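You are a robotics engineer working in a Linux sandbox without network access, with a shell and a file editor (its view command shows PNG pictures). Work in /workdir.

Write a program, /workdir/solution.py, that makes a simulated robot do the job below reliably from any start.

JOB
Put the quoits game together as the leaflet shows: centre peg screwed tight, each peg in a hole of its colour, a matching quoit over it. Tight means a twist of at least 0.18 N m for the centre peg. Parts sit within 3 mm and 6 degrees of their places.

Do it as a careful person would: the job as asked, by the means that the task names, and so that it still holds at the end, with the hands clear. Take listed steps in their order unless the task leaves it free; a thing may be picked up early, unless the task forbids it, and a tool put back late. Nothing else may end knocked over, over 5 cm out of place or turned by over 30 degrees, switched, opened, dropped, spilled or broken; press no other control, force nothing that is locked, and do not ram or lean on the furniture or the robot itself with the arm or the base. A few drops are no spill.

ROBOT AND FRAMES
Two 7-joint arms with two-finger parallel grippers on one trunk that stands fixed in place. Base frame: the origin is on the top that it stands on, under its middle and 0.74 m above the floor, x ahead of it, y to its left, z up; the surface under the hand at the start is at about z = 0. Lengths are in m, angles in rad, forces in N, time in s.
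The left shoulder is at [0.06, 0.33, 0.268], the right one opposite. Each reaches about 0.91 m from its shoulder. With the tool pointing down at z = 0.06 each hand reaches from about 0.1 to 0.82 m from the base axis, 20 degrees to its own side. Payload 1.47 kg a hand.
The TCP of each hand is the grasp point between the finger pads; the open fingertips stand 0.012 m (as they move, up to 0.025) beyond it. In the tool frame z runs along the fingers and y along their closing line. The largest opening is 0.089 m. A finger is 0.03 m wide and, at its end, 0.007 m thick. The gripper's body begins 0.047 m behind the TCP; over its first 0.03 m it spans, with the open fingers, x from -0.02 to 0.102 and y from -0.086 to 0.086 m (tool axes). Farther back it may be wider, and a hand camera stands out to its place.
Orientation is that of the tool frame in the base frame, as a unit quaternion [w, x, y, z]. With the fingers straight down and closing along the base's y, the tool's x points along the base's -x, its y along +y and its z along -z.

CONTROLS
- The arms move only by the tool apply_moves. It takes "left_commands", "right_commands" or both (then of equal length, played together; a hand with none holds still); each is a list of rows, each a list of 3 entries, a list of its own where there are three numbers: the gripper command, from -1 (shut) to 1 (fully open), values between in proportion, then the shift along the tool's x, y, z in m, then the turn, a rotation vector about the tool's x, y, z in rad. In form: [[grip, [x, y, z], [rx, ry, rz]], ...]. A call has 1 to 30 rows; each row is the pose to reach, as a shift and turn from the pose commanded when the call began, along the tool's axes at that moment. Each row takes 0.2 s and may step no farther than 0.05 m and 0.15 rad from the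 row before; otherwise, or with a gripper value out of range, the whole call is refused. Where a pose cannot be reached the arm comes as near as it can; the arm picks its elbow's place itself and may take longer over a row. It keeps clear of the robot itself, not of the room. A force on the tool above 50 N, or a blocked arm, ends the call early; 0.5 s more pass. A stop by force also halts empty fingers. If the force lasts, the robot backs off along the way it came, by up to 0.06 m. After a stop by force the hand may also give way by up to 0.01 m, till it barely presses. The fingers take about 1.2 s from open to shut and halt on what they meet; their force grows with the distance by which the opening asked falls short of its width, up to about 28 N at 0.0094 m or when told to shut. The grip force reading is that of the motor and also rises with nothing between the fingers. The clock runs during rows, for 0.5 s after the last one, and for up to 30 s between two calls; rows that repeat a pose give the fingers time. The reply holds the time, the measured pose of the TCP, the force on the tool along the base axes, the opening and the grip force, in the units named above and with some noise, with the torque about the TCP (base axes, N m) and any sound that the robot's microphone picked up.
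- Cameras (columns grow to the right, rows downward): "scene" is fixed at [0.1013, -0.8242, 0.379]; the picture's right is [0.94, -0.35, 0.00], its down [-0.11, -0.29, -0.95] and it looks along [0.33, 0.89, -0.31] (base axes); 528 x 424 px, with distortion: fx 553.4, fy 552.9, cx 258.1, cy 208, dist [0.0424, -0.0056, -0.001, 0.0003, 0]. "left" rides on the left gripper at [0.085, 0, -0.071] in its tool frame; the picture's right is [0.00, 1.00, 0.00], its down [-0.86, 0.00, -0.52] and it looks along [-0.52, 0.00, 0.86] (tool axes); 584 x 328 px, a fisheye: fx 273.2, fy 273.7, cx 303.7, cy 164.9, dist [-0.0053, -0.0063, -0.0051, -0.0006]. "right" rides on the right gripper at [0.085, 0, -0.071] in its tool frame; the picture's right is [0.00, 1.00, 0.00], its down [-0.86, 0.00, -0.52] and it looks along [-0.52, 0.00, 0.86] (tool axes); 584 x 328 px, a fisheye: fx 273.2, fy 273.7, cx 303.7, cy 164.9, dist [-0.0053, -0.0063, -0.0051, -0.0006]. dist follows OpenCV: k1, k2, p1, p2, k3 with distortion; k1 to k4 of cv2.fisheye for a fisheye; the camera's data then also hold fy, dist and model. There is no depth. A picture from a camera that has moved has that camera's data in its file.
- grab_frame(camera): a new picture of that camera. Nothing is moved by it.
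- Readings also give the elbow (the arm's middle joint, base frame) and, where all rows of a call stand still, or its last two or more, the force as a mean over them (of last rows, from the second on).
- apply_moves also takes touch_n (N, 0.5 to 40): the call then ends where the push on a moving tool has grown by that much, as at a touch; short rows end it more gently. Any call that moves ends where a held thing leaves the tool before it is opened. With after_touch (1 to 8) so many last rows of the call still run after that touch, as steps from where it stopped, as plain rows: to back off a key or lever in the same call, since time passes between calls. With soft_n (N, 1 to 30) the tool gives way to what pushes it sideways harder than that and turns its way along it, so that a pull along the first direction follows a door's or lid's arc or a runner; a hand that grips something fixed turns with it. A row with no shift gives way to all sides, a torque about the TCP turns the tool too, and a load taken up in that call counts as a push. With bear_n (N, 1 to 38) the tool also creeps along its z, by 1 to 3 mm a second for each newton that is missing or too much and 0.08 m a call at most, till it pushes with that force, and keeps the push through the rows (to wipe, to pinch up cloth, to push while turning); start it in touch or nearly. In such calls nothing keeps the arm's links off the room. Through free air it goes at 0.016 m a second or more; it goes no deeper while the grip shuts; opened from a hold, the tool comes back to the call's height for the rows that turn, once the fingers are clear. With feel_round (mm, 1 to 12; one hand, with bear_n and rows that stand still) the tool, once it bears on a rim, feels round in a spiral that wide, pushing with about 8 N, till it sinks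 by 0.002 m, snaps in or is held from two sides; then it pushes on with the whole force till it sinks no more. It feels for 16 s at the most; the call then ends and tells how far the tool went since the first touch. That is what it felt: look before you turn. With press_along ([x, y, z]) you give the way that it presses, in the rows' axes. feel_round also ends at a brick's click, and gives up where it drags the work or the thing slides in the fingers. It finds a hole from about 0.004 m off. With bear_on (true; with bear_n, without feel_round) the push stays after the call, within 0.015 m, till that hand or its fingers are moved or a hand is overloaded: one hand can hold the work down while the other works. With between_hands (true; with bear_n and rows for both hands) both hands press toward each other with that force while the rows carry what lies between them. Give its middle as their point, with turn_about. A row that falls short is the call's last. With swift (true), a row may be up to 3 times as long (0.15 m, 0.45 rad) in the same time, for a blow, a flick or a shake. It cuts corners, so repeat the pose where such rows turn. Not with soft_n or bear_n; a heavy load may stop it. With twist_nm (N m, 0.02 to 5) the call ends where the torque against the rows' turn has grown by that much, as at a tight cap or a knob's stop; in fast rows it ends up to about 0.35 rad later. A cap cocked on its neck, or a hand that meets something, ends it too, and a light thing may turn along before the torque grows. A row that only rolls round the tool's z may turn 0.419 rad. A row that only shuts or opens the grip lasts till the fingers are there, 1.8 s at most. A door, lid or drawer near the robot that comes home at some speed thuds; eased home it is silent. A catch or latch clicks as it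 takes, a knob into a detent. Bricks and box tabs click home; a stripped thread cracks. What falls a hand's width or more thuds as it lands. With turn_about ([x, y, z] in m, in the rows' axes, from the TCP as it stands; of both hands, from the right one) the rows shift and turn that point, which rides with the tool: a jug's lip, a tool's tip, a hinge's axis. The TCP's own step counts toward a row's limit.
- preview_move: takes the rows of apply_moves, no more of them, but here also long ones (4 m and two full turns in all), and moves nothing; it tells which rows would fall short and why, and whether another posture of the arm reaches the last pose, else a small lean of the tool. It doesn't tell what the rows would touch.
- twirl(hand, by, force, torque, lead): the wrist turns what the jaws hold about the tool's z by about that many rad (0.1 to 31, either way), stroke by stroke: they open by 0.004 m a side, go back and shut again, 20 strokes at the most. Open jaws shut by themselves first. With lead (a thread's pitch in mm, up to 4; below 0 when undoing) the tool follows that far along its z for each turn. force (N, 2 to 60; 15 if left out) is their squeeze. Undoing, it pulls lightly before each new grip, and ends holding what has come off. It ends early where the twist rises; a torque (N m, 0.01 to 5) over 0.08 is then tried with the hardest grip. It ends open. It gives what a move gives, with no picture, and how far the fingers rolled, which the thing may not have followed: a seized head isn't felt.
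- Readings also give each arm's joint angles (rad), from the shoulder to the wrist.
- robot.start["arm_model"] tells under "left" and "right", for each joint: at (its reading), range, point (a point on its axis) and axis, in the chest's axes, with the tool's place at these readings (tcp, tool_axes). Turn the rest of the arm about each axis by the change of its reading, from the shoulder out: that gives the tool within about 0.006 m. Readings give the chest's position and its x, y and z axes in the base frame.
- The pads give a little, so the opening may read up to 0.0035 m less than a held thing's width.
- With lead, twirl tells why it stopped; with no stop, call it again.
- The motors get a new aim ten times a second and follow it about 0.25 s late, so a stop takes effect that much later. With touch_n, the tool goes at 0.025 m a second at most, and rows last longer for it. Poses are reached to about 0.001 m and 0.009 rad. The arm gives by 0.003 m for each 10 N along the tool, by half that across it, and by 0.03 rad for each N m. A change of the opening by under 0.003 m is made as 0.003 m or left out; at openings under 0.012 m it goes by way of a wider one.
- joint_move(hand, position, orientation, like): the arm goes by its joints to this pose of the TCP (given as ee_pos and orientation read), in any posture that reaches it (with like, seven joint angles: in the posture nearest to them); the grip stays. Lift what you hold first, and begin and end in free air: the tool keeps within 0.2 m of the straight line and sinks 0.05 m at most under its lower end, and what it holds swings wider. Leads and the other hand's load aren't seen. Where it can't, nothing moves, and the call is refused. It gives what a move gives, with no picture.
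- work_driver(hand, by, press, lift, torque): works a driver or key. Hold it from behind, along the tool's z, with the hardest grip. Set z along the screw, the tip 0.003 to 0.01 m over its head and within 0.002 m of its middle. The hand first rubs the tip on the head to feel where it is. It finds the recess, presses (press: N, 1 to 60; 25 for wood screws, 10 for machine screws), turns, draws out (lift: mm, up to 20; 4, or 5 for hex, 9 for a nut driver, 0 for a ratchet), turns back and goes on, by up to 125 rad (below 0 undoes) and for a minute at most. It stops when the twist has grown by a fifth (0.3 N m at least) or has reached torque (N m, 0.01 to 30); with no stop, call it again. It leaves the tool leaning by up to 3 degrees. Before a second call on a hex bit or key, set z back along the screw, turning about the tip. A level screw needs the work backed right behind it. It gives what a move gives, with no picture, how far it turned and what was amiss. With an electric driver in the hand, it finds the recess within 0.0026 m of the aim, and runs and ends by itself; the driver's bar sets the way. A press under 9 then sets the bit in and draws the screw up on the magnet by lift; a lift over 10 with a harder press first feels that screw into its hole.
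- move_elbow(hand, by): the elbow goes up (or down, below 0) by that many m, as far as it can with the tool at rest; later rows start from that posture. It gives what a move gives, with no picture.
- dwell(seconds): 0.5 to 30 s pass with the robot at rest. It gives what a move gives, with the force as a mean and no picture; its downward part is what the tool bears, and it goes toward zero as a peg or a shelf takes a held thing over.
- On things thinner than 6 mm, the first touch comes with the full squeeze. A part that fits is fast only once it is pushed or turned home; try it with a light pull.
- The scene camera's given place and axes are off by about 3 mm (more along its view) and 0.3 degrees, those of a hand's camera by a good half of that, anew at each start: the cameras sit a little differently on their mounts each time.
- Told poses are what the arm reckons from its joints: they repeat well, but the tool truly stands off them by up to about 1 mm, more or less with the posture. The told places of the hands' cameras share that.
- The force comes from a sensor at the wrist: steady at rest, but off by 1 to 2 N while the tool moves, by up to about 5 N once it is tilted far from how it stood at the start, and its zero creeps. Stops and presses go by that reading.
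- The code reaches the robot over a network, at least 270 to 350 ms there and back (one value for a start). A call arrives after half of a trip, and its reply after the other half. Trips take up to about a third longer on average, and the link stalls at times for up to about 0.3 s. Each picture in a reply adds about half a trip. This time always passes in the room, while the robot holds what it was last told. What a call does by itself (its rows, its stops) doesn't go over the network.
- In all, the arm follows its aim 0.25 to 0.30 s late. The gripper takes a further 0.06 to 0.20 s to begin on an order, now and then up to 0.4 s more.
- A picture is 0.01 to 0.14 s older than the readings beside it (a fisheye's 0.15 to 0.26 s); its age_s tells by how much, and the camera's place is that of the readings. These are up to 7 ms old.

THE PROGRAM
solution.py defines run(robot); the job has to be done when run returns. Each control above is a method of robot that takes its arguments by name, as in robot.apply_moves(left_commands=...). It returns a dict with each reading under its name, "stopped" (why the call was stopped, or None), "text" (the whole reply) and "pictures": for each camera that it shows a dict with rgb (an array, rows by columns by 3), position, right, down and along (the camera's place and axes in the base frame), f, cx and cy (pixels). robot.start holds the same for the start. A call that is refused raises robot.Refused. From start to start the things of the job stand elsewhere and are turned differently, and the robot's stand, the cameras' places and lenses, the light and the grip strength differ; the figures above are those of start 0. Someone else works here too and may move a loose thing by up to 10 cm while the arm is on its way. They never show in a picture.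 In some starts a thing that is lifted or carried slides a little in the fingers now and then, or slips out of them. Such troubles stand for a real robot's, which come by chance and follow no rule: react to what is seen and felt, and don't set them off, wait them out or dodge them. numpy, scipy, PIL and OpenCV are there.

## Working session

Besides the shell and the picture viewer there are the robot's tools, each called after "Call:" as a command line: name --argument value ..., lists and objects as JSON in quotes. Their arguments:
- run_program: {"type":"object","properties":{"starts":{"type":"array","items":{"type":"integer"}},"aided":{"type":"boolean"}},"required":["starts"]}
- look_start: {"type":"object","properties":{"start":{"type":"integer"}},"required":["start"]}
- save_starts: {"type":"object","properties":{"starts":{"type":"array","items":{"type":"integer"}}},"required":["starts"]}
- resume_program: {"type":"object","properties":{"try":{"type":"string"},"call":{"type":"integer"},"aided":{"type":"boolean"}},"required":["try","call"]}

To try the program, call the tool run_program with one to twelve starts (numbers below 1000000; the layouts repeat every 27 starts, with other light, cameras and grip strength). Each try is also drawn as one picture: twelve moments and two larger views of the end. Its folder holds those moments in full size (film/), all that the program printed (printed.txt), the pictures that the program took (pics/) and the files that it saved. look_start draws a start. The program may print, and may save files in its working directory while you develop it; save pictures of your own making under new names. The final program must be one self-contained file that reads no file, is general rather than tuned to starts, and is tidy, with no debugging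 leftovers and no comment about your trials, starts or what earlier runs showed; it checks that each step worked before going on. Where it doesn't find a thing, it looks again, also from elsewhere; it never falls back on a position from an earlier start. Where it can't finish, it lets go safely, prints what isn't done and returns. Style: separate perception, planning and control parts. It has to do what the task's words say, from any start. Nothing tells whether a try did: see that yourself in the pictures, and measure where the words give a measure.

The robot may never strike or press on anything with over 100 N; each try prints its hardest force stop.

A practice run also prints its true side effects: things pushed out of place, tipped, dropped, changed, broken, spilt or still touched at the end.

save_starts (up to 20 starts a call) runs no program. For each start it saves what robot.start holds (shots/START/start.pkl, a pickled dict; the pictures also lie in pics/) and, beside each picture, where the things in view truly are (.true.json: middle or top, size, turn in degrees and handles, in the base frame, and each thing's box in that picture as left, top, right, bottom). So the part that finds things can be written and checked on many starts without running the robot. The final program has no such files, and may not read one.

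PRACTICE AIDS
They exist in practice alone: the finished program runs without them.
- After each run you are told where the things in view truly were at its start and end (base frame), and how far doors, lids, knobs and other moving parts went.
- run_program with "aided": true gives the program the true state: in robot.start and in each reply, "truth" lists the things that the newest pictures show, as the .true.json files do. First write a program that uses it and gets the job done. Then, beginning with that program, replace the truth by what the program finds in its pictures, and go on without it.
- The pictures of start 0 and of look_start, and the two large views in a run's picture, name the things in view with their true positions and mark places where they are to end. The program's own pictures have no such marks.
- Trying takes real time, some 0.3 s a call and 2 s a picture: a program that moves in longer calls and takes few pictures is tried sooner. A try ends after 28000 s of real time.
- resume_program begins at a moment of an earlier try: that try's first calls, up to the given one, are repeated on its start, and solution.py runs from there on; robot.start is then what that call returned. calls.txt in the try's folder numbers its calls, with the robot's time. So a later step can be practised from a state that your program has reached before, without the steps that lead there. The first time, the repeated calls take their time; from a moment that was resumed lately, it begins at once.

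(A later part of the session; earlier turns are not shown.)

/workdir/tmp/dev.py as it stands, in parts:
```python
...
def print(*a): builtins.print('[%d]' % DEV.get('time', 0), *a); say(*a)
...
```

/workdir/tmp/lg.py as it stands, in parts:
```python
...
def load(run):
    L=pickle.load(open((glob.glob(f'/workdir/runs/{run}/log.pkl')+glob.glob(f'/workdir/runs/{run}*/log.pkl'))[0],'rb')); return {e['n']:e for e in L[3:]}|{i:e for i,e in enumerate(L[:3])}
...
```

Call:
run_program --starts '[51,52,53,55,58,67,33,34,44,47,54,64]' --aided true

```text
start 51: the program ran to its end; ended at 815 s after 396 calls; force stops 0; side effects: none; picture: runs/019_start51/film.png
truly, at the start (base frame, m): lower bar middle [0.349, 0.042, 0.016], turned 18.0 degrees; upper bar middle [0.472, 0.505, 0.01], turned -142.0 degrees; blue peg middle [0.525, 0.426, 0.055], turned -127.0 degrees; blue quoit middle [0.186, 0.302, 0.007], turned 132.0 degrees; red peg middle [0.495, 0.386, 0.055], turned -127.0 degrees; red quoit middle [0.162, 0.117, 0.007], turned 33.0 degrees; red peg middle [0.465, 0.346, 0.055], turned -127.0 degrees; red quoit middle [0.0, 0.18, 0.007], turned 174.0 degrees; blue peg middle [0.435, 0.306, 0.055], turned -127.0 degrees; blue quoit middle [0.15, -0.167, 0.007], turned -23.0 degrees; centre peg middle [0.547, 0.145, 0.014], turned -162.0 degrees; leaflet middle [0.572, -0.059, 0.133], turned -135.0 degrees; peg holder middle [0.48, 0.366, 0.011], turned -127.0 degrees
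truly, at the end (base frame, m): lower bar middle [0.276, -0.015, 0.016], turned 1.0 degrees; upper bar middle [0.276, -0.015, 0.01], turned 92.0 degrees; blue peg middle [0.279, -0.123, 0.053], turned 155.0 degrees; blue quoit middle [0.274, 0.094, 0.027], turned 165.0 degrees; red peg middle [0.384, -0.014, 0.053], turned -176.0 degrees; red quoit middle [0.384, -0.012, 0.027], turned 27.0 degrees; red peg middle [0.168, -0.016, 0.053], turned 154.0 degrees; red quoit middle [0.167, -0.016, 0.027], turned -72.0 degrees; blue peg middle [0.272, 0.092, 0.053], turned -177.0 degrees; blue quoit middle [0.28, -0.123, 0.027], turned 19.0 degrees; centre peg middle [0.276, -0.015, 0.079], turned 100.0 degrees
[654] Trouble: the blue quoit cannot be brought to its place
[812] JUDGE 2.0 1.0 1.0 2.8 twist 0.3
[815] The quoits game is put together.

start 52: the program ran to its end; ended at 778 s after 358 calls; force stops 0; side effects: none; picture: runs/019_start52/film.png
truly, at the start (base frame, m): lower bar middle [0.177, 0.088, 0.016], turned -73.0 degrees; upper bar middle [0.419, 0.442, 0.01], turned -107.0 degrees; blue peg middle [0.3, 0.427, 0.055], turned -88.0 degrees; blue quoit middle [0.09, -0.172, 0.007], turned 111.0 degrees; red peg middle [0.302, 0.377, 0.055], turned -88.0 degrees; red quoit middle [0.283, -0.175, 0.007], turned -136.0 degrees; red peg middle [0.304, 0.327, 0.055], turned -88.0 degrees; red quoit middle [0.367, 0.018, 0.007], turned 170.0 degrees; blue peg middle [0.306, 0.277, 0.055], turned -88.0 degrees; blue quoit middle [0.501, -0.253, 0.007], turned 62.0 degrees; centre peg middle [0.394, 0.123, 0.014], turned 159.0 degrees; leaflet middle [0.629, 0.049, 0.133], turned -94.0 degrees
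truly, at the end (base frame, m): lower bar middle [0.329, -0.018, 0.016], turned -62.0 degrees; upper bar middle [0.328, -0.018, 0.01], turned -151.0 degrees; blue peg middle [0.233, -0.07, 0.053], turned -179.0 degrees; blue quoit middle [0.424, 0.032, 0.027], turned 176.0 degrees; red peg middle [0.38, -0.113, 0.053], turned -74.0 degrees; red quoit middle [0.276, 0.079, 0.027], turned -94.0 degrees; red peg middle [0.277, 0.078, 0.053], turned -89.0 degrees; red quoit middle [0.381, -0.115, 0.027], turned 47.0 degrees; blue peg middle [0.424, 0.034, 0.053], turned -104.0 degrees; blue quoit middle [0.233, -0.069, 0.027], turned 75.0 degrees; centre peg middle [0.329, -0.018, 0.079], turned -12.0 degrees
[771] JUDGE 1.4 2.2 1.0 2.0 twist 0.29
[778] The quoits game is put together.

start 53: the program ran to its end; ended at 772 s after 366 calls; force stops 0; side effects: none; picture: runs/019_start53/film.png
truly, at the start (base frame, m): lower bar middle [0.292, 0.174, 0.016], turned -154.0 degrees; upper bar middle [0.083, 0.522, 0.01], turned 28.0 degrees; blue peg middle [0.26, 0.636, 0.055], turned -87.0 degrees; blue quoit middle [0.022, 0.157, 0.007], turned -70.0 degrees; red peg middle [0.263, 0.586, 0.055], turned -87.0 degrees; red quoit middle [0.164, -0.045, 0.007], turned 31.0 degrees; red peg middle [0.266, 0.536, 0.055], turned -87.0 degrees; red quoit middle [0.438, -0.065, 0.007], turned -78.0 degrees; blue peg middle [0.269, 0.486, 0.055], turned -87.0 degrees; blue quoit middle [0.254, -0.221, 0.007], turned -97.0 degrees; centre peg middle [0.364, 0.383, 0.014], turned -117.0 degrees; peg holder middle [0.264, 0.561, 0.011], turned -87.0 degrees; leaflet middle [0.583, 0.226, 0.133], turned -85.0 degrees
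truly, at the end (base frame, m): lower bar middle [0.306, 0.082, 0.016], turned 178.0 degrees; upper bar middle [0.305, 0.082, 0.01], turned -92.0 degrees; blue peg middle [0.302, -0.026, 0.053], turned 157.0 degrees; blue quoit middle [0.309, 0.19, 0.027], turned -111.0 degrees; red peg middle [0.413, 0.078, 0.053], turned -170.0 degrees; red quoit middle [0.412, 0.079, 0.027], turned 113.0 degrees; red peg middle [0.198, 0.085, 0.053], turned 172.0 degrees; red quoit middle [0.197, 0.086, 0.027], turned 113.0 degrees; blue peg middle [0.309, 0.19, 0.053], turned -158.0 degrees; blue quoit middle [0.304, -0.025, 0.027], turned -114.0 degrees; centre peg middle [0.306, 0.082, 0.079], turned 6.0 degrees
[762] JUDGE 1.4 1.4 2.2 0.0 twist 0.28
[771] The quoits game is put together.

start 55: the program ran to its end; ended at 1134 s after 627 calls; force stops 0; side effects: none; picture: runs/019_start55/film.png
truly, at the start (base frame, m): lower bar middle [0.422, 0.462, 0.016], turned -113.0 degrees; upper bar middle [0.164, 0.289, 0.01], turned 96.0 degrees; blue peg middle [0.258, 0.6, 0.055], turned -80.0 degrees; blue quoit middle [0.264, -0.008, 0.007], turned -80.0 degrees; red peg middle [0.267, 0.551, 0.055], turned -80.0 degrees; red quoit middle [0.191, -0.179, 0.007], turned 156.0 degrees; red peg middle [0.275, 0.502, 0.055], turned -80.0 degrees; red quoit middle [0.342, 0.12, 0.007], turned 69.0 degrees; blue peg middle [0.284, 0.452, 0.055], turned -80.0 degrees; blue quoit middle [0.411, -0.157, 0.007], turned 89.0 degrees; centre peg middle [0.298, 0.27, 0.014], turned -122.0 degrees; leaflet middle [0.618, 0.187, 0.133], turned -88.0 degrees; peg holder middle [0.271, 0.526, 0.011], turned -80.0 degrees
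truly, at the end (base frame, m): lower bar middle [0.499, 0.576, 0.016], turned 58.0 degrees; upper bar middle [0.498, 0.576, 0.01], turned -32.0 degrees; blue peg middle [0.348, 0.619, 0.009], turned -41.0 degrees; blue quoit middle [0.264, -0.008, 0.007], turned -80.0 degrees; red peg middle [0.297, 0.719, 0.031], turned -162.0 degrees; red peg middle [0.361, 0.545, 0.009], turned 108.0 degrees; red quoit middle [0.342, 0.12, 0.007], turned 69.0 degrees; blue peg middle [0.258, 0.383, 0.009], turned -125.0 degrees; blue quoit middle [0.411, -0.157, 0.007], turned 89.0 degrees; centre peg middle [0.499, 0.576, 0.079], turned -21.0 degrees; peg holder middle [0.295, 0.692, 0.011], turned -109.0 degrees
[276] Trouble: the upper bar does not go into its place
[471] Trouble: the upper bar does not go into its place
[700] Trouble: the upper bar does not go into its place
[978] MOVED blue peg [68.9, 25.3, -46.0] [-0.6,-2.1,-8.0]t101/90.0
[984] MOVED red peg [74.2, 19.8, -46.0] [-0.1,-2.8,-8.0]t101/90.0
[989] MOVED red peg [80.4, 20.3, -46.0] [0.1,-2.6,-8.0]t101/90.0
[993] MOVED blue peg [78.2, 28.5, -46.0] [0.2,-1.5,-8.0]t101/90.0
[1047] MOVED blue peg [-104.6, -94.9, 0.0] [0.3,0.4,0.0]t90/90.0
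[1047] MOVED blue peg [19.8, -9.3, 0.0] [-0.3,1.4,0.0]t90/90.0
[1047] Trouble: the red peg is not where it was seen
[1064] MOVED holder [18.2, 153.7, 0.0] [-0.6,-0.5,0.0]y0.3
[1064] Trouble: the red peg is not where it was seen
[1078] Trouble: the red peg is not where it was seen
[1091] Trouble: the red peg is not where it was seen
[1104] Trouble: the red peg is not where it was seen
[1118] Trouble: the red peg is not where it was seen
[1133] Trouble: the red peg is not where it was seen
[1133] CAPPED

start 58: the program ran to its end; ended at 785 s after 386 calls; force stops 0; side effects: none; picture: runs/019_start58/film.png
truly, at the start (base frame, m): lower bar middle [0.439, 0.131, 0.016], turned -94.0 degrees; upper bar middle [0.189, 0.264, 0.01], turned 96.0 degrees; blue peg middle [0.306, 0.2, 0.055], turned -85.0 degrees; blue quoit middle [0.306, -0.348, 0.007], turned 116.0 degrees; red peg middle [0.311, 0.15, 0.055], turned -85.0 degrees; red quoit middle [0.127, -0.626, 0.007], turned 119.0 degrees; red peg middle [0.315, 0.1, 0.055], turned -85.0 degrees; red quoit middle [0.108, -0.179, 0.007], turned -112.0 degrees; blue peg middle [0.32, 0.051, 0.055], turned -85.0 degrees; blue quoit middle [0.397, -0.55, 0.007], turned 16.0 degrees; centre peg middle [0.149, -0.061, 0.014], turned 152.0 degrees; leaflet middle [0.627, -0.1, 0.133], turned -83.0 degrees; peg holder middle [0.313, 0.125, 0.011], turned -85.0 degrees
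truly, at the end (base frame, m): lower bar middle [0.379, -0.103, 0.016], turned -114.0 degrees; upper bar middle [0.379, -0.103, 0.01], turned 156.0 degrees; blue peg middle [0.478, -0.146, 0.053], turned -124.0 degrees; blue quoit middle [0.279, -0.059, 0.027], turned 165.0 degrees; red peg middle [0.423, -0.005, 0.053], turned -111.0 degrees; red quoit middle [0.335, -0.202, 0.027], turned 81.0 degrees; red peg middle [0.335, -0.202, 0.053], turned -96.0 degrees; red quoit middle [0.424, -0.004, 0.027], turned -60.0 degrees; blue peg middle [0.28, -0.06, 0.053], turned -95.0 degrees; blue quoit middle [0.477, -0.146, 0.027], turned 95.0 degrees; centre peg middle [0.379, -0.103, 0.079], turned 87.0 degrees
[775] JUDGE 0.0 1.4 1.4 1.0 twist 0.28
[785] The quoits game is put together.

start 67: the program ran to its end; ended at 818 s after 406 calls; force stops 0; side effects: none; picture: runs/019_start67/film.png
truly, at the start (base frame, m): lower bar middle [0.304, 0.255, 0.016], turned -8.0 degrees; upper bar middle [0.092, 0.481, 0.01], turned -171.0 degrees; blue peg middle [0.348, 0.54, 0.055], turned -106.0 degrees; blue quoit middle [0.264, 0.112, 0.007], turned 44.0 degrees; red peg middle [0.334, 0.492, 0.055], turned -106.0 degrees; red quoit middle [0.166, -0.061, 0.007], turned 145.0 degrees; red peg middle [0.32, 0.444, 0.055], turned -106.0 degrees; red quoit middle [0.373, -0.094, 0.007], turned -161.0 degrees; blue peg middle [0.306, 0.396, 0.055], turned -106.0 degrees; blue quoit middle [0.275, -0.265, 0.007], turned 23.0 degrees; centre peg middle [0.087, 0.08, 0.014], turned -168.0 degrees; peg holder middle [0.327, 0.468, 0.011], turned -106.0 degrees; leaflet middle [0.57, 0.259, 0.133], turned -88.0 degrees
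truly, at the end (base frame, m): lower bar middle [0.463, 0.607, 0.016], turned -3.0 degrees; upper bar middle [0.463, 0.607, 0.01], turned -93.0 degrees; blue peg middle [0.458, 0.5, 0.053], turned -120.0 degrees; blue quoit middle [0.457, 0.501, 0.027], turned -36.0 degrees; red peg middle [0.355, 0.614, 0.053], turned -91.0 degrees; red quoit middle [0.354, 0.614, 0.027], turned -101.0 degrees; red peg middle [0.57, 0.6, 0.053], turned -105.0 degrees; red quoit middle [0.57, 0.601, 0.027], turned -76.0 degrees; blue peg middle [0.468, 0.715, 0.053], turned -73.0 degrees; blue quoit middle [0.468, 0.715, 0.027], turned 120.0 degrees; centre peg middle [0.463, 0.607, 0.079], turned 30.0 degrees
[49] Trouble: the fingers met something on their way down to the lower bar
[60] MOVED lower bar [-65.1, -31.1, 0.0] [-1.2,0.0,0.0]y-0.2
[812] JUDGE 1.0 1.0 1.4 0.0 twist 0.27
[817] The quoits game is put together.

start 33: the program ran to its end; ended at 760 s after 379 calls; force stops 0; side effects: none; picture: runs/019_start33/film.png
truly, at the start (base frame, m): lower bar middle [0.232, 0.308, 0.016], turned 95.0 degrees; upper bar middle [0.175, 0.599, 0.01], turned -61.0 degrees; blue peg middle [0.383, 0.671, 0.055], turned -91.0 degrees; blue quoit middle [0.156, 0.025, 0.007], turned -77.0 degrees; red peg middle [0.382, 0.621, 0.055], turned -91.0 degrees; red quoit middle [0.313, -0.156, 0.007], turned 118.0 degrees; red peg middle [0.381, 0.571, 0.055], turned -91.0 degrees; red quoit middle [0.352, 0.238, 0.007], turned 118.0 degrees; blue peg middle [0.38, 0.521, 0.055], turned -91.0 degrees; blue quoit middle [0.298, 0.091, 0.007], turned -164.0 degrees; centre peg middle [0.397, 0.413, 0.014], turned -87.0 degrees; peg holder middle [0.381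, 0.596, 0.011], turned -91.0 degrees; leaflet middle [0.628, 0.34, 0.133], turned -83.0 degrees
truly, at the end (base frame, m): lower bar middle [0.434, -0.027, 0.016], turned 93.0 degrees; upper bar middle [0.433, -0.027, 0.01], turned -177.0 degrees; blue peg middle [0.326, -0.033, 0.053], turned 168.0 degrees; blue quoit middle [0.326, -0.033, 0.027], turned -72.0 degrees; red peg middle [0.428, 0.081, 0.053], turned -164.0 degrees; red quoit middle [0.439, -0.135, 0.027], turned 152.0 degrees; red peg middle [0.44, -0.134, 0.053], turned -177.0 degrees; red quoit middle [0.427, 0.082, 0.027], turned 138.0 degrees; blue peg middle [0.541, -0.021, 0.053], turned -161.0 degrees; blue quoit middle [0.54, -0.021, 0.027], turned -165.0 degrees; centre peg middle [0.434, -0.027, 0.079], turned -105.0 degrees
[754] JUDGE 1.4 1.4 1.0 0.0 twist 0.27
[760] The quoits game is put together.

start 34: the program ran to its end; ended at 689 s after 335 calls; force stops 0; side effects: none; picture: runs/019_start34/film.png
truly, at the start (base frame, m): lower bar middle [0.196, 0.175, 0.016], turned -160.0 degrees; upper bar middle [0.322, 0.335, 0.01], turned 6.0 degrees; blue peg middle [0.186, 0.599, 0.055], turned -80.0 degrees; blue quoit middle [0.409, 0.15, 0.007], turned -103.0 degrees; red peg middle [0.194, 0.55, 0.055], turned -80.0 degrees; red quoit middle [0.182, 0.0, 0.007], turned 78.0 degrees; red peg middle [0.203, 0.501, 0.055], turned -80.0 degrees; red quoit middle [0.458, -0.041, 0.007], turned 25.0 degrees; blue peg middle [0.211, 0.451, 0.055], turned -80.0 degrees; blue quoit middle [0.192, -0.161, 0.007], turned -19.0 degrees; centre peg middle [0.317, 0.551, 0.014], turned 2.0 degrees; leaflet middle [0.599, 0.251, 0.133], turned -88.0 degrees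; peg holder middle [0.198, 0.525, 0.011], turned -80.0 degrees
truly, at the end (base frame, m): lower bar middle [0.427, 0.681, 0.016], turned -162.0 degrees; upper bar middle [0.427, 0.681, 0.01], turned 109.0 degrees; blue peg middle [0.462, 0.578, 0.053], turned -116.0 degrees; blue quoit middle [0.461, 0.578, 0.027], turned -91.0 degrees; red peg middle [0.325, 0.647, 0.053], turned -87.0 degrees; red quoit middle [0.324, 0.647, 0.027], turned -159.0 degrees; red peg middle [0.53, 0.714, 0.053], turned -57.0 degrees; red quoit middle [0.53, 0.714, 0.027], turned 60.0 degrees; blue peg middle [0.392, 0.783, 0.053], turned -73.0 degrees; blue quoit middle [0.391, 0.783, 0.027], turned 135.0 degrees; centre peg middle [0.427, 0.681, 0.079], turned 29.0 degrees; peg holder middle [0.198, 0.525, 0.011], turned -80.0 degrees
[685] JUDGE 1.0 0.0 1.0 1.0 twist 0.31
[688] The quoits game is put together.

start 44: the program ran to its end; ended at 720 s after 354 calls; force stops 0; side effects: none; picture: runs/019_start44/film.png
truly, at the start (base frame, m): lower bar middle [0.394, 0.237, 0.016], turned 42.0 degrees; upper bar middle [0.34, 0.435, 0.01], turned 80.0 degrees; blue peg middle [0.669, 0.502, 0.055], turned -130.0 degrees; blue quoit middle [0.204, 0.216, 0.007], turned -153.0 degrees; red peg middle [0.637, 0.464, 0.055], turned -130.0 degrees; red quoit middle [0.253, 0.068, 0.007], turned 97.0 degrees; red peg middle [0.605, 0.426, 0.055], turned -130.0 degrees; red quoit middle [0.471, 0.097, 0.007], turned 73.0 degrees; blue peg middle [0.572, 0.388, 0.055], turned -130.0 degrees; blue quoit middle [0.152, -0.02, 0.007], turned 39.0 degrees; centre peg middle [0.621, 0.265, 0.014], turned 43.0 degrees; leaflet middle [0.627, -0.008,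 0.133], turned -131.0 degrees; peg holder middle [0.621, 0.445, 0.011], turned -130.0 degrees
truly, at the end (base frame, m): lower bar middle [0.518, 0.638, 0.016], turned -114.0 degrees; upper bar middle [0.518, 0.638, 0.01], turned -23.0 degrees; blue peg middle [0.617, 0.596, 0.053], turned -128.0 degrees; blue quoit middle [0.618, 0.596, 0.027], turned -132.0 degrees; red peg middle [0.562, 0.737, 0.053], turned -99.0 degrees; red quoit middle [0.474, 0.54, 0.027], turned 38.0 degrees; red peg middle [0.474, 0.539, 0.053], turned -114.0 degrees; red quoit middle [0.562, 0.737, 0.027], turned 172.0 degrees; blue peg middle [0.418, 0.681, 0.053], turned -97.0 degrees; blue quoit middle [0.418, 0.682, 0.027], turned 161.0 degrees; centre peg middle [0.518, 0.638, 0.079], turned 116.0 degrees
[137] Trouble: the fingers met something on their way down to the centre peg
[145] MOVED centre peg [-53.4, 14.1, 0.0] [0.9,0.4,1.3]t91/91.3
[716] JUDGE 0.0 1.0 1.0 1.0 twist 0.27
[720] The quoits game is put together.

start 47: the program ran to its end; ended at 796 s after 388 calls; force stops 0; side effects: none; picture: runs/019_start47/film.png
truly, at the start (base frame, m): lower bar middle [0.434, 0.219, 0.016], turned -123.0 degrees; upper bar middle [0.561, 0.565, 0.01], turned -86.0 degrees; blue peg middle [0.727, 0.439, 0.055], turned -129.0 degrees; blue quoit middle [0.249, -0.051, 0.007], turned -40.0 degrees; red peg middle [0.696, 0.4, 0.055], turned -129.0 degrees; red quoit middle [0.11, 0.102, 0.007], turned 72.0 degrees; red peg middle [0.664, 0.361, 0.055], turned -129.0 degrees; red quoit middle [0.294, 0.256, 0.007], turned 142.0 degrees; blue peg middle [0.633, 0.322, 0.055], turned -129.0 degrees; blue quoit middle [0.144, -0.168, 0.007],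 turned -113.0 degrees; centre peg middle [0.302, 0.436, 0.014], turned 180.0 degrees; leaflet middle [0.555, -0.024, 0.133], turned -139.0 degrees; peg holder middle [0.68, 0.38, 0.011], turned -129.0 degrees
truly, at the end (base frame, m): lower bar middle [0.483, 0.277, 0.016], turned -122.0 degrees; upper bar middle [0.482, 0.277, 0.01], turned 148.0 degrees; blue peg middle [0.391, 0.334, 0.053], turned -136.0 degrees; blue quoit middle [0.574, 0.22, 0.027], turned 19.0 degrees; red peg middle [0.425, 0.185, 0.053], turned -166.0 degrees; red quoit middle [0.426, 0.187, 0.027], turned -2.0 degrees; red peg middle [0.54, 0.368, 0.053], turned -137.0 degrees; red quoit middle [0.539, 0.368, 0.027], turned 166.0 degrees; blue peg middle [0.574, 0.22, 0.053], turned -137.0 degrees; blue quoit middle [0.391, 0.334, 0.027], turned -2.0 degrees; centre peg middle [0.483, 0.277, 0.079], turned -24.0 degrees; leaflet middle [0.555, -0.024, 0.133], turned -139.0 degrees
[42] Trouble: the left arm was stopped in row 5 (left hand): the held thing left the tool; the commanded pose is now the measured one
[42] Trouble: the lower bar slipped out of the fingers
[584] Trouble: the left arm was stopped (left hand): the held thing left the tool; the commanded pose is now the measured one
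[584] Trouble: the blue quoit slipped out of the fingers
[743] Trouble: the red quoit does not sit right
[792] JUDGE 1.0 2.2 0.0 0.0 twist 0.25
[795] The quoits game is put together.

start 54: the program ran to its end; ended at 922 s after 433 calls; force stops 1, the hardest at 50 N; side effects: none; picture: runs/019_start54/film.png
truly, at the start (base frame, m): lower bar middle [0.346, 0.04, 0.016], turned -93.0 degrees; upper bar middle [0.403, 0.347, 0.01], turned 69.0 degrees; blue peg middle [0.232, 0.422, 0.055], turned -77.0 degrees; blue quoit middle [0.226, -0.275, 0.007], turned -162.0 degrees; red peg middle [0.243, 0.373, 0.055], turned -77.0 degrees; red quoit middle [0.17, -0.075, 0.007], turned -144.0 degrees; red peg middle [0.254, 0.325, 0.055], turned -77.0 degrees; red quoit middle [0.455, -0.017, 0.007], turned -57.0 degrees; blue peg middle [0.265, 0.276, 0.055], turned -77.0 degrees; blue quoit middle [0.428, -0.267, 0.007], turned -28.0 degrees; centre peg middle [0.265, 0.09, 0.014], turned 81.0 degrees; leaflet middle [0.643, 0.04, 0.133], turned -89.0 degrees; peg holder middle [0.248, 0.349, 0.011], turned -77.0 degrees
truly, at the end (base frame, m): lower bar middle [0.528, -0.425, 0.016], turned -106.0 degrees; upper bar middle [0.528, -0.425, 0.01], turned -16.0 degrees; blue peg middle [0.424, -0.396, 0.053], turned 121.0 degrees; blue quoit middle [0.423, -0.396, 0.027], turned -98.0 degrees; red peg middle [0.558, -0.322, 0.053], turned 167.0 degrees; red quoit middle [0.499, -0.531, 0.027], turned 114.0 degrees; red peg middle [0.497, -0.528, 0.053], turned -178.0 degrees; red quoit middle [0.557, -0.321, 0.027], turned -73.0 degrees; blue peg middle [0.631, -0.455, 0.053], turned -179.0 degrees; blue quoit middle [0.631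, -0.455, 0.027], turned -14.0 degrees; centre peg middle [0.528, -0.425, 0.079], turned -39.0 degrees
[419] Trouble: the right arm was stopped (right hand): the force on the tool passed its limit at 50 N (the readings are from after the stop); the commanded pose is now the measured one
[803] Trouble: the blue quoit does not sit right
[857] Trouble: the blue quoit does not sit right
[916] JUDGE 1.4 3.6 0.0 1.0 twist 0.28
[922] The quoits game is put together.

start 64: the program ran to its end; ended at 998 s after 478 calls; force stops 0; side effects: none; picture: runs/019_start64/film.png
truly, at the start (base frame, m): lower bar middle [0.306, 0.102, 0.016], turned -135.0 degrees; upper bar middle [0.358, 0.602, 0.01], turned 64.0 degrees; blue peg middle [0.636, 0.427, 0.055], turned -133.0 degrees; blue quoit middle [0.261, 0.372, 0.007], turned 89.0 degrees; red peg middle [0.601, 0.391, 0.055], turned -133.0 degrees; red quoit middle [-0.132, 0.09, 0.007], turned -87.0 degrees; red peg middle [0.567, 0.355, 0.055], turned -133.0 degrees; red quoit middle [0.197, 0.219, 0.007], turned 112.0 degrees; blue peg middle [0.533, 0.318, 0.055], turned -133.0 degrees; blue quoit middle [0.017, -0.143, 0.007], turned 100.0 degrees; centre peg middle [0.402, 0.303, 0.014], turned -78.0 degrees; leaflet middle [0.544, -0.001, 0.133], turned -135.0 degrees; peg holder middle [0.584, 0.373, 0.011], turned -133.0 degrees
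truly, at the end (base frame, m): lower bar middle [0.233, -0.038, 0.016], turned 16.0 degrees; upper bar middle [0.233, -0.038, 0.01], turned -73.0 degrees; blue peg middle [0.202, 0.066, 0.053], turned 170.0 degrees; blue quoit middle [0.203, 0.066, 0.027], turned 149.0 degrees; red peg middle [0.13, -0.068, 0.053], turned 134.0 degrees; red quoit middle [0.129, -0.068, 0.027], turned -32.0 degrees; red peg middle [0.337, -0.007, 0.053], turned 168.0 degrees; red quoit middle [0.335, -0.008, 0.027], turned -169.0 degrees; blue peg middle [0.265, -0.141, 0.053], turned 164.0 degrees; blue quoit middle [0.263, -0.14, 0.027], turned -58.0 degrees; centre peg middle [0.233, -0.038, 0.079], turned 157.0 degrees; leaflet middle [0.547, -0.003, 0.133], turned -135.0 degrees
[133] Trouble: the left arm was stopped in row 6 (left hand): the held thing left the tool; the commanded pose is now the measured one
[133] Trouble: the centre peg slipped out of the fingers
[158] MOVED centre peg [2.1, 21.5, -44.2] [-0.3,-0.6,1.3]t91/91.3
[599] Trouble: the right arm was stopped in row 6 (right hand): the held thing left the tool; the commanded pose is now the measured one
[599] Trouble: the blue quoit slipped out of the fingers
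[766] Trouble: the red quoit cannot be brought to its place
[862] Trouble: the red quoit does not sit right
[921] Trouble: the blue quoit does not sit right
[990] JUDGE 1.0 2.2 2.2 1.0 twist 0.33
[998] The quoits game is put together.
```

```bash
cd /workdir; cut -c1-175 runs/019_start55/diag.txt | sed -n '2,62p'
```

```text
[   8 p8 c9] survey: missing [] mounts {'left': ([-0.0, 0.0, 0.1], [-0.0, -0.1, 0.0]), 'right': ([0.8, 0.4, -0.0], [-0.3, 0.5, 0.0])} 
      h[0.268 0.53 ] lb[0.424 0.459] ub[0.165 0.287] cp[0.305 0.267]L rp[0.277 0.5  ] rp[0.268 0.551] bp[0.284 0.452] bp[0.259 0.6  ] rq[0.345 0.118] rq[ 0.195 -0.176] bq[ 0.2
[   8 p8 c9] site [0.475 0.575] 60.0
[   8 p8 c9] TAKE lower bar left cost 0.7 at [0.424 0.459 0.01 ] tilt 0 q [-0.4 -0.  -0.   2.4 -0.   0.8 -2.4]
[  38 p9 c14]   track h[-1.4,2.4,-0.0]y0.2 lb[0.5,1.1,0.0]y-0.1
[  48 p9 c18]   took True 0.0448 25.8
[  48 p9 c18]  BRING [[0.475, 0.575]]
[  57 p10 c23]   in hand 0.85 d [-0.2, -0.6, 0.0] rot [-0.1, -0.2, -0.0] origin moved [-0.3, -0.6, 0.2] [-1.5,-0.6,-0.1]y0.0
[  57 p10 c23]   track h[-2.6,1.4,0.0]y0.1
[  59 p10 c24]   q [-0.6  0.   0.1  2.3 -0.   0.8  0.6]
[  66 p10 c26]    touch True [0.3, -0.9, 0.7] F [0.0, 0.2, -1.2]
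[  66 p10 c26]   let go at [475.3, 574.1, 0.0] F [0.0, 0.2, -1.2]
[  70 p11 c29]   track h[-1.4,0.7,-0.0]y0.3 lb[-1.1,-0.5,0.0]y-0.0
[  70 p11 c29] TAKE upper bar left cost 4.6 at [0.165 0.287 0.01 ] tilt 22 q [ 0.8 -0.8  0.3  2.9 -0.   1.3  2.6]
[  80 p12 c34]   track cp[0.6,-0.4,0.3]t92/91.3 ub[-0.1,-0.3,-0.0]y0.0
[  91 p12 c38]   took True 0.0451 25.7
[  91 p12 c38]  BRING [[0.476, 0.575]]
[  96 p13 c42]   in hand 1.00 d [6.6, -0.3, 2.7] rot [-0.5, -26.3, 0.5] origin moved [-23.0, 0.6, 21.2] [0.5,-0.2,3.6]y0.3t27/26.6
[  96 p13 c42]   track lb[0.1,-0.3,-0.0]y0.1
[  96 p13 c42]   seat True [0.1,-0.3,0.0]y0.1 [477.1, 574.7]
[ 109 p14 c46]   in hand 0.89 d [0.4, -0.7, 0.5] rot [-0.2, -0.4, -0.2] origin moved [-0.1, -0.6, 0.7] [-1.4,1.3,1.6]y0.2t1/0.7
[ 109 p14 c46]   track lb[-0.2,0.5,0.0]y0.0
[ 109 p14 c46]   seat True [-0.2,0.5,0.0]y0.0 [476.8, 575.5]
[ 111 p14 c47]   q [-1.   0.1 -0.   2.4  1.1  1.  -2.3]
[ 115 p15 c49]   in hand 0.97 d [-0.1, -0.0, -0.1] rot [-0.3, -0.1, -0.4] origin moved [-0.3, 0.1, -0.0] [-1.7,1.3,1.8]y0.1t1/0.5
[ 115 p15 c49]   seat True [-0.4,0.6,-0.0]y0.0 [476.6, 575.6]
[ 121 p15 c53]    touch True [-0.5, 0.4, 23.5] F [-0.7, 0.5, -0.8]
[ 121 p16 c54]   in hand 0.97 d [-0.1, -0.2, -0.1] rot [-0.1, 0.1, -0.1] origin moved [0.0, -0.1, -0.2] [-1.5,1.8,1.6]y0.2
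[ 121 p16 c54]   seat True [-0.6,0.8,0.0]y0.1 [476.4, 575.8]
[ 121 p16 c54]    miss aim [0.0, 0.0] at [0.1, 0.0]
[ 127 p16 c58]    touch True [0.0, -0.4, 21.2] F [0.1, 0.0, 0.0]
[ 127 p17 c59]   in hand 0.98 d [0.4, 0.2, 0.4] rot [0.1, -0.5, -0.3] origin moved [-0.3, -0.1, 0.7] [-1.8,1.5,1.1]y-0.2t1/0.8
[ 127 p17 c59]   seat True [-0.4,0.6,0.0]y0.0 [476.6, 575.6]
[ 127 p17 c59]    miss aim [-0.4, 0.0] at [-0.5, -0.1]
[ 134 p17 c63]    touch True [0.6, 1.1, 22.9] F [-0.1, 0.4, 1.1]
[ 134 p18 c64]   in hand 0.98 d [-0.3, 0.1, -0.3] rot [-0.1, -0.0, 0.0] origin moved [-0.3, 0.3, -0.3] [-1.6,1.0,1.2]y0.3t1/0.2
[ 134 p18 c64]   seat True [-0.4,1.4,0.0]y0.0 [476.6, 575.4]
[ 134 p18 c64]    miss aim [0.4, -0.4] at [0.9, 0.6]
[ 140 p18 c68]    touch True [-0.4, 0.1, 21.9] F [-0.2, 0.6, 0.7]
[ 140 p19 c69]   in hand 0.94 d [0.4, -0.2, 0.4] rot [0.1, -0.0, -0.2] origin moved [0.4, -0.4, 0.4] [-0.9,1.1,1.0]y-0.2
[ 140 p19 c69]   seat True [-0.1,1.2,0.0]y0.1 [476.9, 575.2]
[ 140 p19 c69]    miss aim [0.2, -0.6] at [0.2, -0.2]
[ 145 p20 c71]   in hand 0.87 d [0.2, -0.1, 0.3] rot [0.3, -2.5, 0.0] origin moved [-3.2, -0.5, 1.5] [-0.3,1.0,0.4]y0.2t3/2.6
[ 151 p21 c74]   in hand 0.98 d [0.5, 0.5, 0.7] rot [0.0, -0.2, -0.1] origin moved [0.2, 0.4, 0.7] [-0.7,0.7,-0.1]y0.4t1/0.3
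[ 151 p21 c74]   seat True [-0.1,1.0,0.0]y0.0 [476.9, 575.0]
[ 156 p21 c77]    touch True [-0.1, -0.0, 20.7] F [-0.4, 0.1, -0.7]
[ 156 p22 c78]   in hand 0.89 d [0.1, -0.4, 0.1] rot [0.3, -1.3, 0.2] origin moved [-1.7, -0.7, 0.7] [-1.7,1.7,0.8]y0.2t2/1.5
[ 156 p22 c78]   seat True [-0.9,1.4,0.0]y0.0 [477.1, 575.4]
[ 156 p22 c78]    miss aim [-0.2, 0.8] at [-1.0, 1.4]
[ 160 p22 c80]    touch True [0.3, 0.4, 21.7] F [0.3, 0.0, 0.3]
[ 160 p23 c81]   in hand 0.93 d [-0.1, 0.2, -0.2] rot [0.1, 0.0, -0.1] origin moved [-0.1, 0.0, -0.2] [-1.2,1.7,1.9]y0.2t1/0.3
[ 160 p23 c81]   seat True [-0.8,0.9,0.0]y0.0 [477.2, 575.9]
[ 160 p23 c81]    miss aim [-0.2, 0.6] at [-0.4, 0.8]
[ 164 p23 c83]    touch True [-0.3, 0.5, 23.2] F [-0.4, 0.9, -0.6]
[ 164 p24 c84]   in hand 0.93 d [0.5, 0.2, 0.6] rot [0.1, 0.0, 0.0] origin moved [0.5, 0.1, 0.6] [-1.0,0.8,0.4]y0.2t1/0.3
[ 164 p24 c84]   seat True [-0.4,0.2,0.0]y0.0 [477.6, 575.2]
[ 164 p24 c84]    miss aim [0.0, -0.8] at [0.4, -0.4]
[ 169 p24 c87]    touch True [0.3, 0.3, 19.9] F [-0.1, 0.0, 0.2]
[ 169 p25 c88]   in hand 0.96 d [-0.2, -0.4, -0.3] rot [0.1, -0.7, 0.0] origin moved [-1.2, -0.5, 0.0] [-1.5,1.9,2.4]y0.3t1/0.7
[ 169 p25 c88]   seat True [-0.4,0.6,0.0]y0.0 [477.6, 575.6]
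[ 169 p25 c88]    miss aim [-0.4, -0.8] at [-1.2, 0.3]
```

```bash
cd /workdir; awk '{t=substr($0,2,4)+0} t>=880 && t<=1050' runs/019_start55/diag.txt | grep -v "roll" | cut -c1-200 | head -60
```

```text
[ 892 p112 c488]   track lb[0.6,-0.0,0.0]y-0.2
[ 907 p113 c495]   track lb[1.1,0.2,0.0]y-0.4
[ 923 p114 c502]   track lb[0.8,-0.3,0.0]y-0.2
[ 938 p115 c509]   track lb[1.0,-0.4,0.0]y-0.5
[ 947 p115 c512]    STOP apply_moves stopped in row 14 (left hand): the torque grew by the amount asked; the commanded pose is now the measured one
[ 951 p116 c516]   track ub[-0.1,0.4,-0.0]y0.3 lb[-1.1,0.4,0.0]y0.4
[ 968 p116 c527]   twist 0.29
[ 972 p116 c530] TAKE blue peg left cost 0.2 at [0.259 0.6   0.055] tilt 0 q [-0.9 -0.4 -0.   2.6 -0.   1.   0.3]
[ 978 p117 c534] MOVED blue peg [68.9, 25.3, -46.0] [-0.6,-2.1,-8.0]t101/90.0
[ 978 p117 c534]   track lb[-1.5,-0.2,0.0]y-0.2 ub[-0.5,-0.2,0.0]y-0.2 bp[-0.6,-2.1,-8.0]t101/90.0
[ 978 p117 c534]   took False 0.0378 0.0
[ 978 p117 c534] TAKE red peg left cost 0.4 at [0.268 0.551 0.055] tilt 0 q [-0.8 -0.5 -0.   2.7 -0.   1.   0.4]
[ 984 p118 c538] MOVED red peg [74.2, 19.8, -46.0] [-0.1,-2.8,-8.0]t101/90.0
[ 984 p118 c538]   track lb[-0.8,-2.3,0.0]y0.2 ub[0.2,-2.3,-0.0]y1.0 bp[1.0,-0.3,-8.0]t101/90.0 rp[-0.1,-2.8,-8.0]t101/90.0
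[ 984 p118 c538]   took False 0.0378 0.0
[ 984 p118 c538] TAKE red peg left cost 0.7 at [0.277 0.5   0.055] tilt 0 q [-0.7 -0.7 -0.   2.7 -0.   1.1  0.6]
[ 989 p119 c542] MOVED red peg [80.4, 20.3, -46.0] [0.1,-2.6,-8.0]t101/90.0
[ 989 p119 c542]   track lb[-2.0,-0.2,0.0]y0.1 rp[1.0,-0.7,-8.0]t101/90.0 rp[0.1,-2.6,-8.0]t101/90.0
[ 989 p119 c542]   took False 0.0378 0.1
[ 989 p119 c542] TAKE blue peg left cost 0.9 at [0.284 0.452 0.055] tilt 0 q [-0.5 -0.8  0.   2.8  0.   1.1  0.5]
[ 994 p120 c546] MOVED blue peg [78.2, 28.5, -46.0] [0.2,-1.5,-8.0]t101/90.0
[ 994 p120 c546]   track rp[0.4,-0.4,-8.0]t101/90.0 bp[0.2,-1.5,-8.0]t101/90.0
[ 994 p120 c546]   took False 0.0378 0.2
[ 994 p120 c546] SHIFT red peg
[ 994 p120 c546]  LOOK AT [0.36 0.52 0.  ]
[ 998 p121 c549]   track lb[-1.4,-0.1,0.0]y-0.4 ub[-0.4,-0.1,-0.0]y-0.4 rp[-2.1,0.6,-8.0]t101/90.0 bp[-1.0,-2.0,-8.0]t101/90.0 bp[-1.1,2.6,-8.0]t101/90.0 rp[-2.0,-0.8,-8.0]t101/90.0
[ 998 p121 c549] SHIFT blue peg
[ 998 p121 c549] SHIFT red peg
[ 998 p121 c549] TAKE red peg left cost 3.5 at [0.34  0.575 0.009] tilt 35 q [ 0.1  0.5 -0.9  1.9  0.1  1.5  2.7]
[1005 p122 c553]   track rp[1.0,-2.4,-8.0]t101/90.0 bp[0.8,-3.7,-8.0]t101/90.0 rp[0.4,-0.4,-8.0]t101/90.0
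[1016 p122 c557]   took True 0.0176 26.0
[1016 p122 c557]  BRING [[0.3, 0.725]]
[1022 p123 c560]   in hand 0.34 d [11.2, -0.0, -2.0] rot [-0.0, 17.2, -0.0] origin moved [25.9, -0.0, -16.4] [-1.2,3.7,-14.0]t37/17.1
[1022 p123 c560]   track 
[1025 p123 c561]   q [-1.3  0.8 -0.   1.2  0.5  2.   0.5]
[1030 p123 c562]   let go at [300.5, 724.6, -0.0] F [-0.4, -0.6, 1.1]
[1034 p124 c565]   track 
[1037 p125 c567]  LOOK AT [0.3  0.72 0.  ]
[1042 p126 c570]   stock 2 missing []
[1042 p126 c570] SHIFT red peg
[1042 p126 c570]  LOOK AT [0.36 0.52 0.  ]
[1047 p127 c573] MOVED blue peg [-104.6, -94.9, 0.0] [0.3,0.4,0.0]t90/90.0
[1047 p127 c573] MOVED blue peg [19.8, -9.3, 0.0] [-0.3,1.4,0.0]t90/90.0
[1047 p127 c573]   track lb[-1.7,0.5,0.0]y-0.3 ub[-0.7,0.5,0.0]y-0.6 bp[0.3,0.4,0.0]t90/90.0 bp[-0.3,1.4,0.0]t90/90.0 rp[0.0,0.8,-0.0]t90/90.0
[1047 p127 c573] Trouble: the red peg is not where it was seen
```

```bash
cd /workdir/tmp; python3 - <<'E'
from c6 import *
L=load('019_start55'); last=None
for n,e in L.items():
    T=[t for t in e['truth'] if 'holder' in t['name'] or t['name'].endswith('e peg') and 'centre' not in t['name']]
    s=[(t['name'][:4],t['centre'],t['tilt']) for t in T][:2]
    if s and s!=last: print(n,s); last=s
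    if n>118: break
E
grep -n -E "Trouble|TAKE|PUT BACK|let go|BRING|SCREW|  q " ../runs/019_start55/diag.txt | cut -c1-170 | sed -n '8,50p'
```

```text
3 [('blue', [0.258, 0.6, 0.055], 0), ('blue', [0.284, 0.452, 0.055], 0)]
13 [('blue', [0.332, 0.62, 0.017], 101), ('blue', [0.362, 0.48, 0.017], 101)]
14 [('blue', [0.331, 0.623, 0.017], 101), ('blue', [0.362, 0.48, 0.017], 101)]
41 [('blue', [0.331, 0.625, 0.017], 101), ('blue', [0.362, 0.48, 0.017], 101)]
54 [('blue', [0.33, 0.625, 0.017], 101), ('blue', [0.362, 0.48, 0.017], 101)]
58 [('blue', [0.33, 0.626, 0.017], 101), ('blue', [0.362, 0.48, 0.017], 101)]
65 [('blue', [0.33, 0.626, 0.017], 101), ('blue', [0.362, 0.481, 0.017], 101)]
77 [('blue', [0.33, 0.626, 0.017], 101), ('blue', [0.362, 0.482, 0.017], 101)]
82 [('blue', [0.33, 0.627, 0.017], 101), ('blue', [0.362, 0.482, 0.017], 101)]
84 [('blue', [0.329, 0.627, 0.017], 101), ('blue', [0.362, 0.482, 0.017], 101)]
112:[ 276 p41 c155] Trouble: the upper bar does not go into its place
113:[ 276 p41 c155] PUT BACK
115:[ 288 p41 c159]   let go at [376.2, 775.0, 0.0] F [0.1, 0.2, 0.8]
117:[ 292 p42 c162] TAKE upper bar left cost 2.0 at [0.376 0.775 0.01 ] tilt 0 q [-1.   0.3 -0.   2.   0.   0.9 -0.7]
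120:[ 311 p43 c170]  BRING [[0.481, 0.574]]
124:[ 317 p44 c174]   q [-0.6  0.1  0.   2.2  0.   0.8 -1.2]
220:[ 472 p74 c277] Trouble: the upper bar does not go into its place
221:[ 474 p74 c278] PUT BACK
223:[ 487 p74 c282]   let go at [373.6, 775.7, 0.0] F [0.5, 0.1, -1.1]
225:[ 491 p75 c285] TAKE lower bar left cost 0.4 at [0.465 0.58  0.01 ] tilt 0 q [-0.5  0.  -0.   2.3 -0.   0.8  0.7]
228:[ 509 p76 c293]  BRING [[0.475, 0.575]]
231:[ 513 p77 c297]   q [-0.5  0.   0.1  2.3 -0.   0.8  0.6]
233:[ 520 p77 c299]   let go at [475.2, 575.3, 0.0] F [0.2, 0.2, -0.6]
235:[ 523 p78 c302] TAKE upper bar left cost 1.9 at [0.374 0.776 0.01 ] tilt 0 q [-1.   0.3 -0.   2.   0.   0.9 -0.8]
238:[ 542 p79 c310]  BRING [[0.466, 0.58]]
242:[ 549 p80 c314]   q [-0.4  0.2 -0.   2.   0.   0.9  2.2]
289:[ 700 p96 c399] Trouble: the upper bar does not go into its place
290:[ 703 p96 c400] PUT BACK
292:[ 720 p96 c404]   let go at [375.0, 774.5, -0.0] F [0.2, 0.2, 1.7]
294:[ 724 p97 c407] TAKE upper bar left cost 2.3 at [0.375 0.775 0.01 ] tilt 0 q [-0.9  0.5 -0.   1.7  0.   1.  -0.6]
297:[ 743 p98 c415]  BRING [[0.488, 0.568]]
301:[ 749 p99 c419]   q [-0.4  0.3  0.   2.  -0.   0.9 -1. ]
306:[ 764 p100 c425]   let go at [488.6, 568.9, -0.1] F [-1.0, 0.5, 1.4]
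310:[ 768 p101 c428] TAKE centre peg left cost 1.9 at [0.299 0.27  0.014] tilt 45 q [ 0.9 -0.5  0.   2.9 -0.7  1.2  2.4]
313:[ 790 p102 c437]  BRING [[0.4, 0.325]]
316:[ 797 p103 c441]   q [ 0.3  0.2  0.   1.9 -0.3  1.7 -0.4]
318:[ 805 p103 c443]   let go at [399.9, 325.6, 0.0] F [-0.5, -0.1, 1.0]
319:[ 808 p104 c446] TAKE centre peg left cost 0.2 at [0.4   0.326 0.058] tilt 0 q [ 0.  -0.4 -0.   2.6 -0.   1.  -0.2]
322:[ 825 p105 c454]  BRING [[0.488, 0.567]]
326:[ 832 p106 c458]   q [-0.4  0.1 -0.1  2.   0.   1.  -0.3]
331:[ 843 p107 c463]   let go at [487.9, 568.3, 25.0] F [-0.3, -0.5, 1.2]
334:[ 847 p108 c466] SCREW
360:[ 972 p116 c530] TAKE blue peg left cost 0.2 at [0.259 0.6   0.055] tilt 0 q [-0.9 -0.4 -0.   2.6 -0.   1.   0.3]
364:[ 978 p117 c534] TAKE red peg left cost 0.4 at [0.268 0.551 0.055] tilt 0 q [-0.8 -0.5 -0.   2.7 -0.   1.   0.4]
368:[ 984 p118 c538] TAKE red peg left cost 0.7 at [0.277 0.5   0.055] tilt 0 q [-0.7 -0.7 -0.   2.7 -0.   1.1  0.6]
372:[ 989 p119 c542] TAKE blue peg left cost 0.9 at [0.284 0.452 0.055] tilt 0 q [-0.5 -0.8  0.   2.8  0.   1.1  0.5]
381:[ 998 p121 c549] TAKE red peg left cost 3.5 at [0.34  0.575 0.009] tilt 35 q [ 0.1  0.5 -0.9  1.9  0.1  1.5  2.7]
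384:[1016 p122 c557]  BRING [[0.3, 0.725]]
387:[1025 p123 c561]   q [-1.3  0.8 -0.   1.2  0.5  2.   0.5]
388:[1030 p123 c562]   let go at [300.5, 724.6, -0.0] F [-0.4, -0.6, 1.1]
397:[1047 p127 c573] Trouble: the red peg is not where it was seen
400:[1058 p129 c578] TAKE red peg left cost 0.3 at [0.308 0.687 0.048] tilt 0 q [-1.  -0.1 -0.   2.2 -0.   1.   0.6]
403:[1064 p130 c582] Trouble: the red peg is not where it was seen
```

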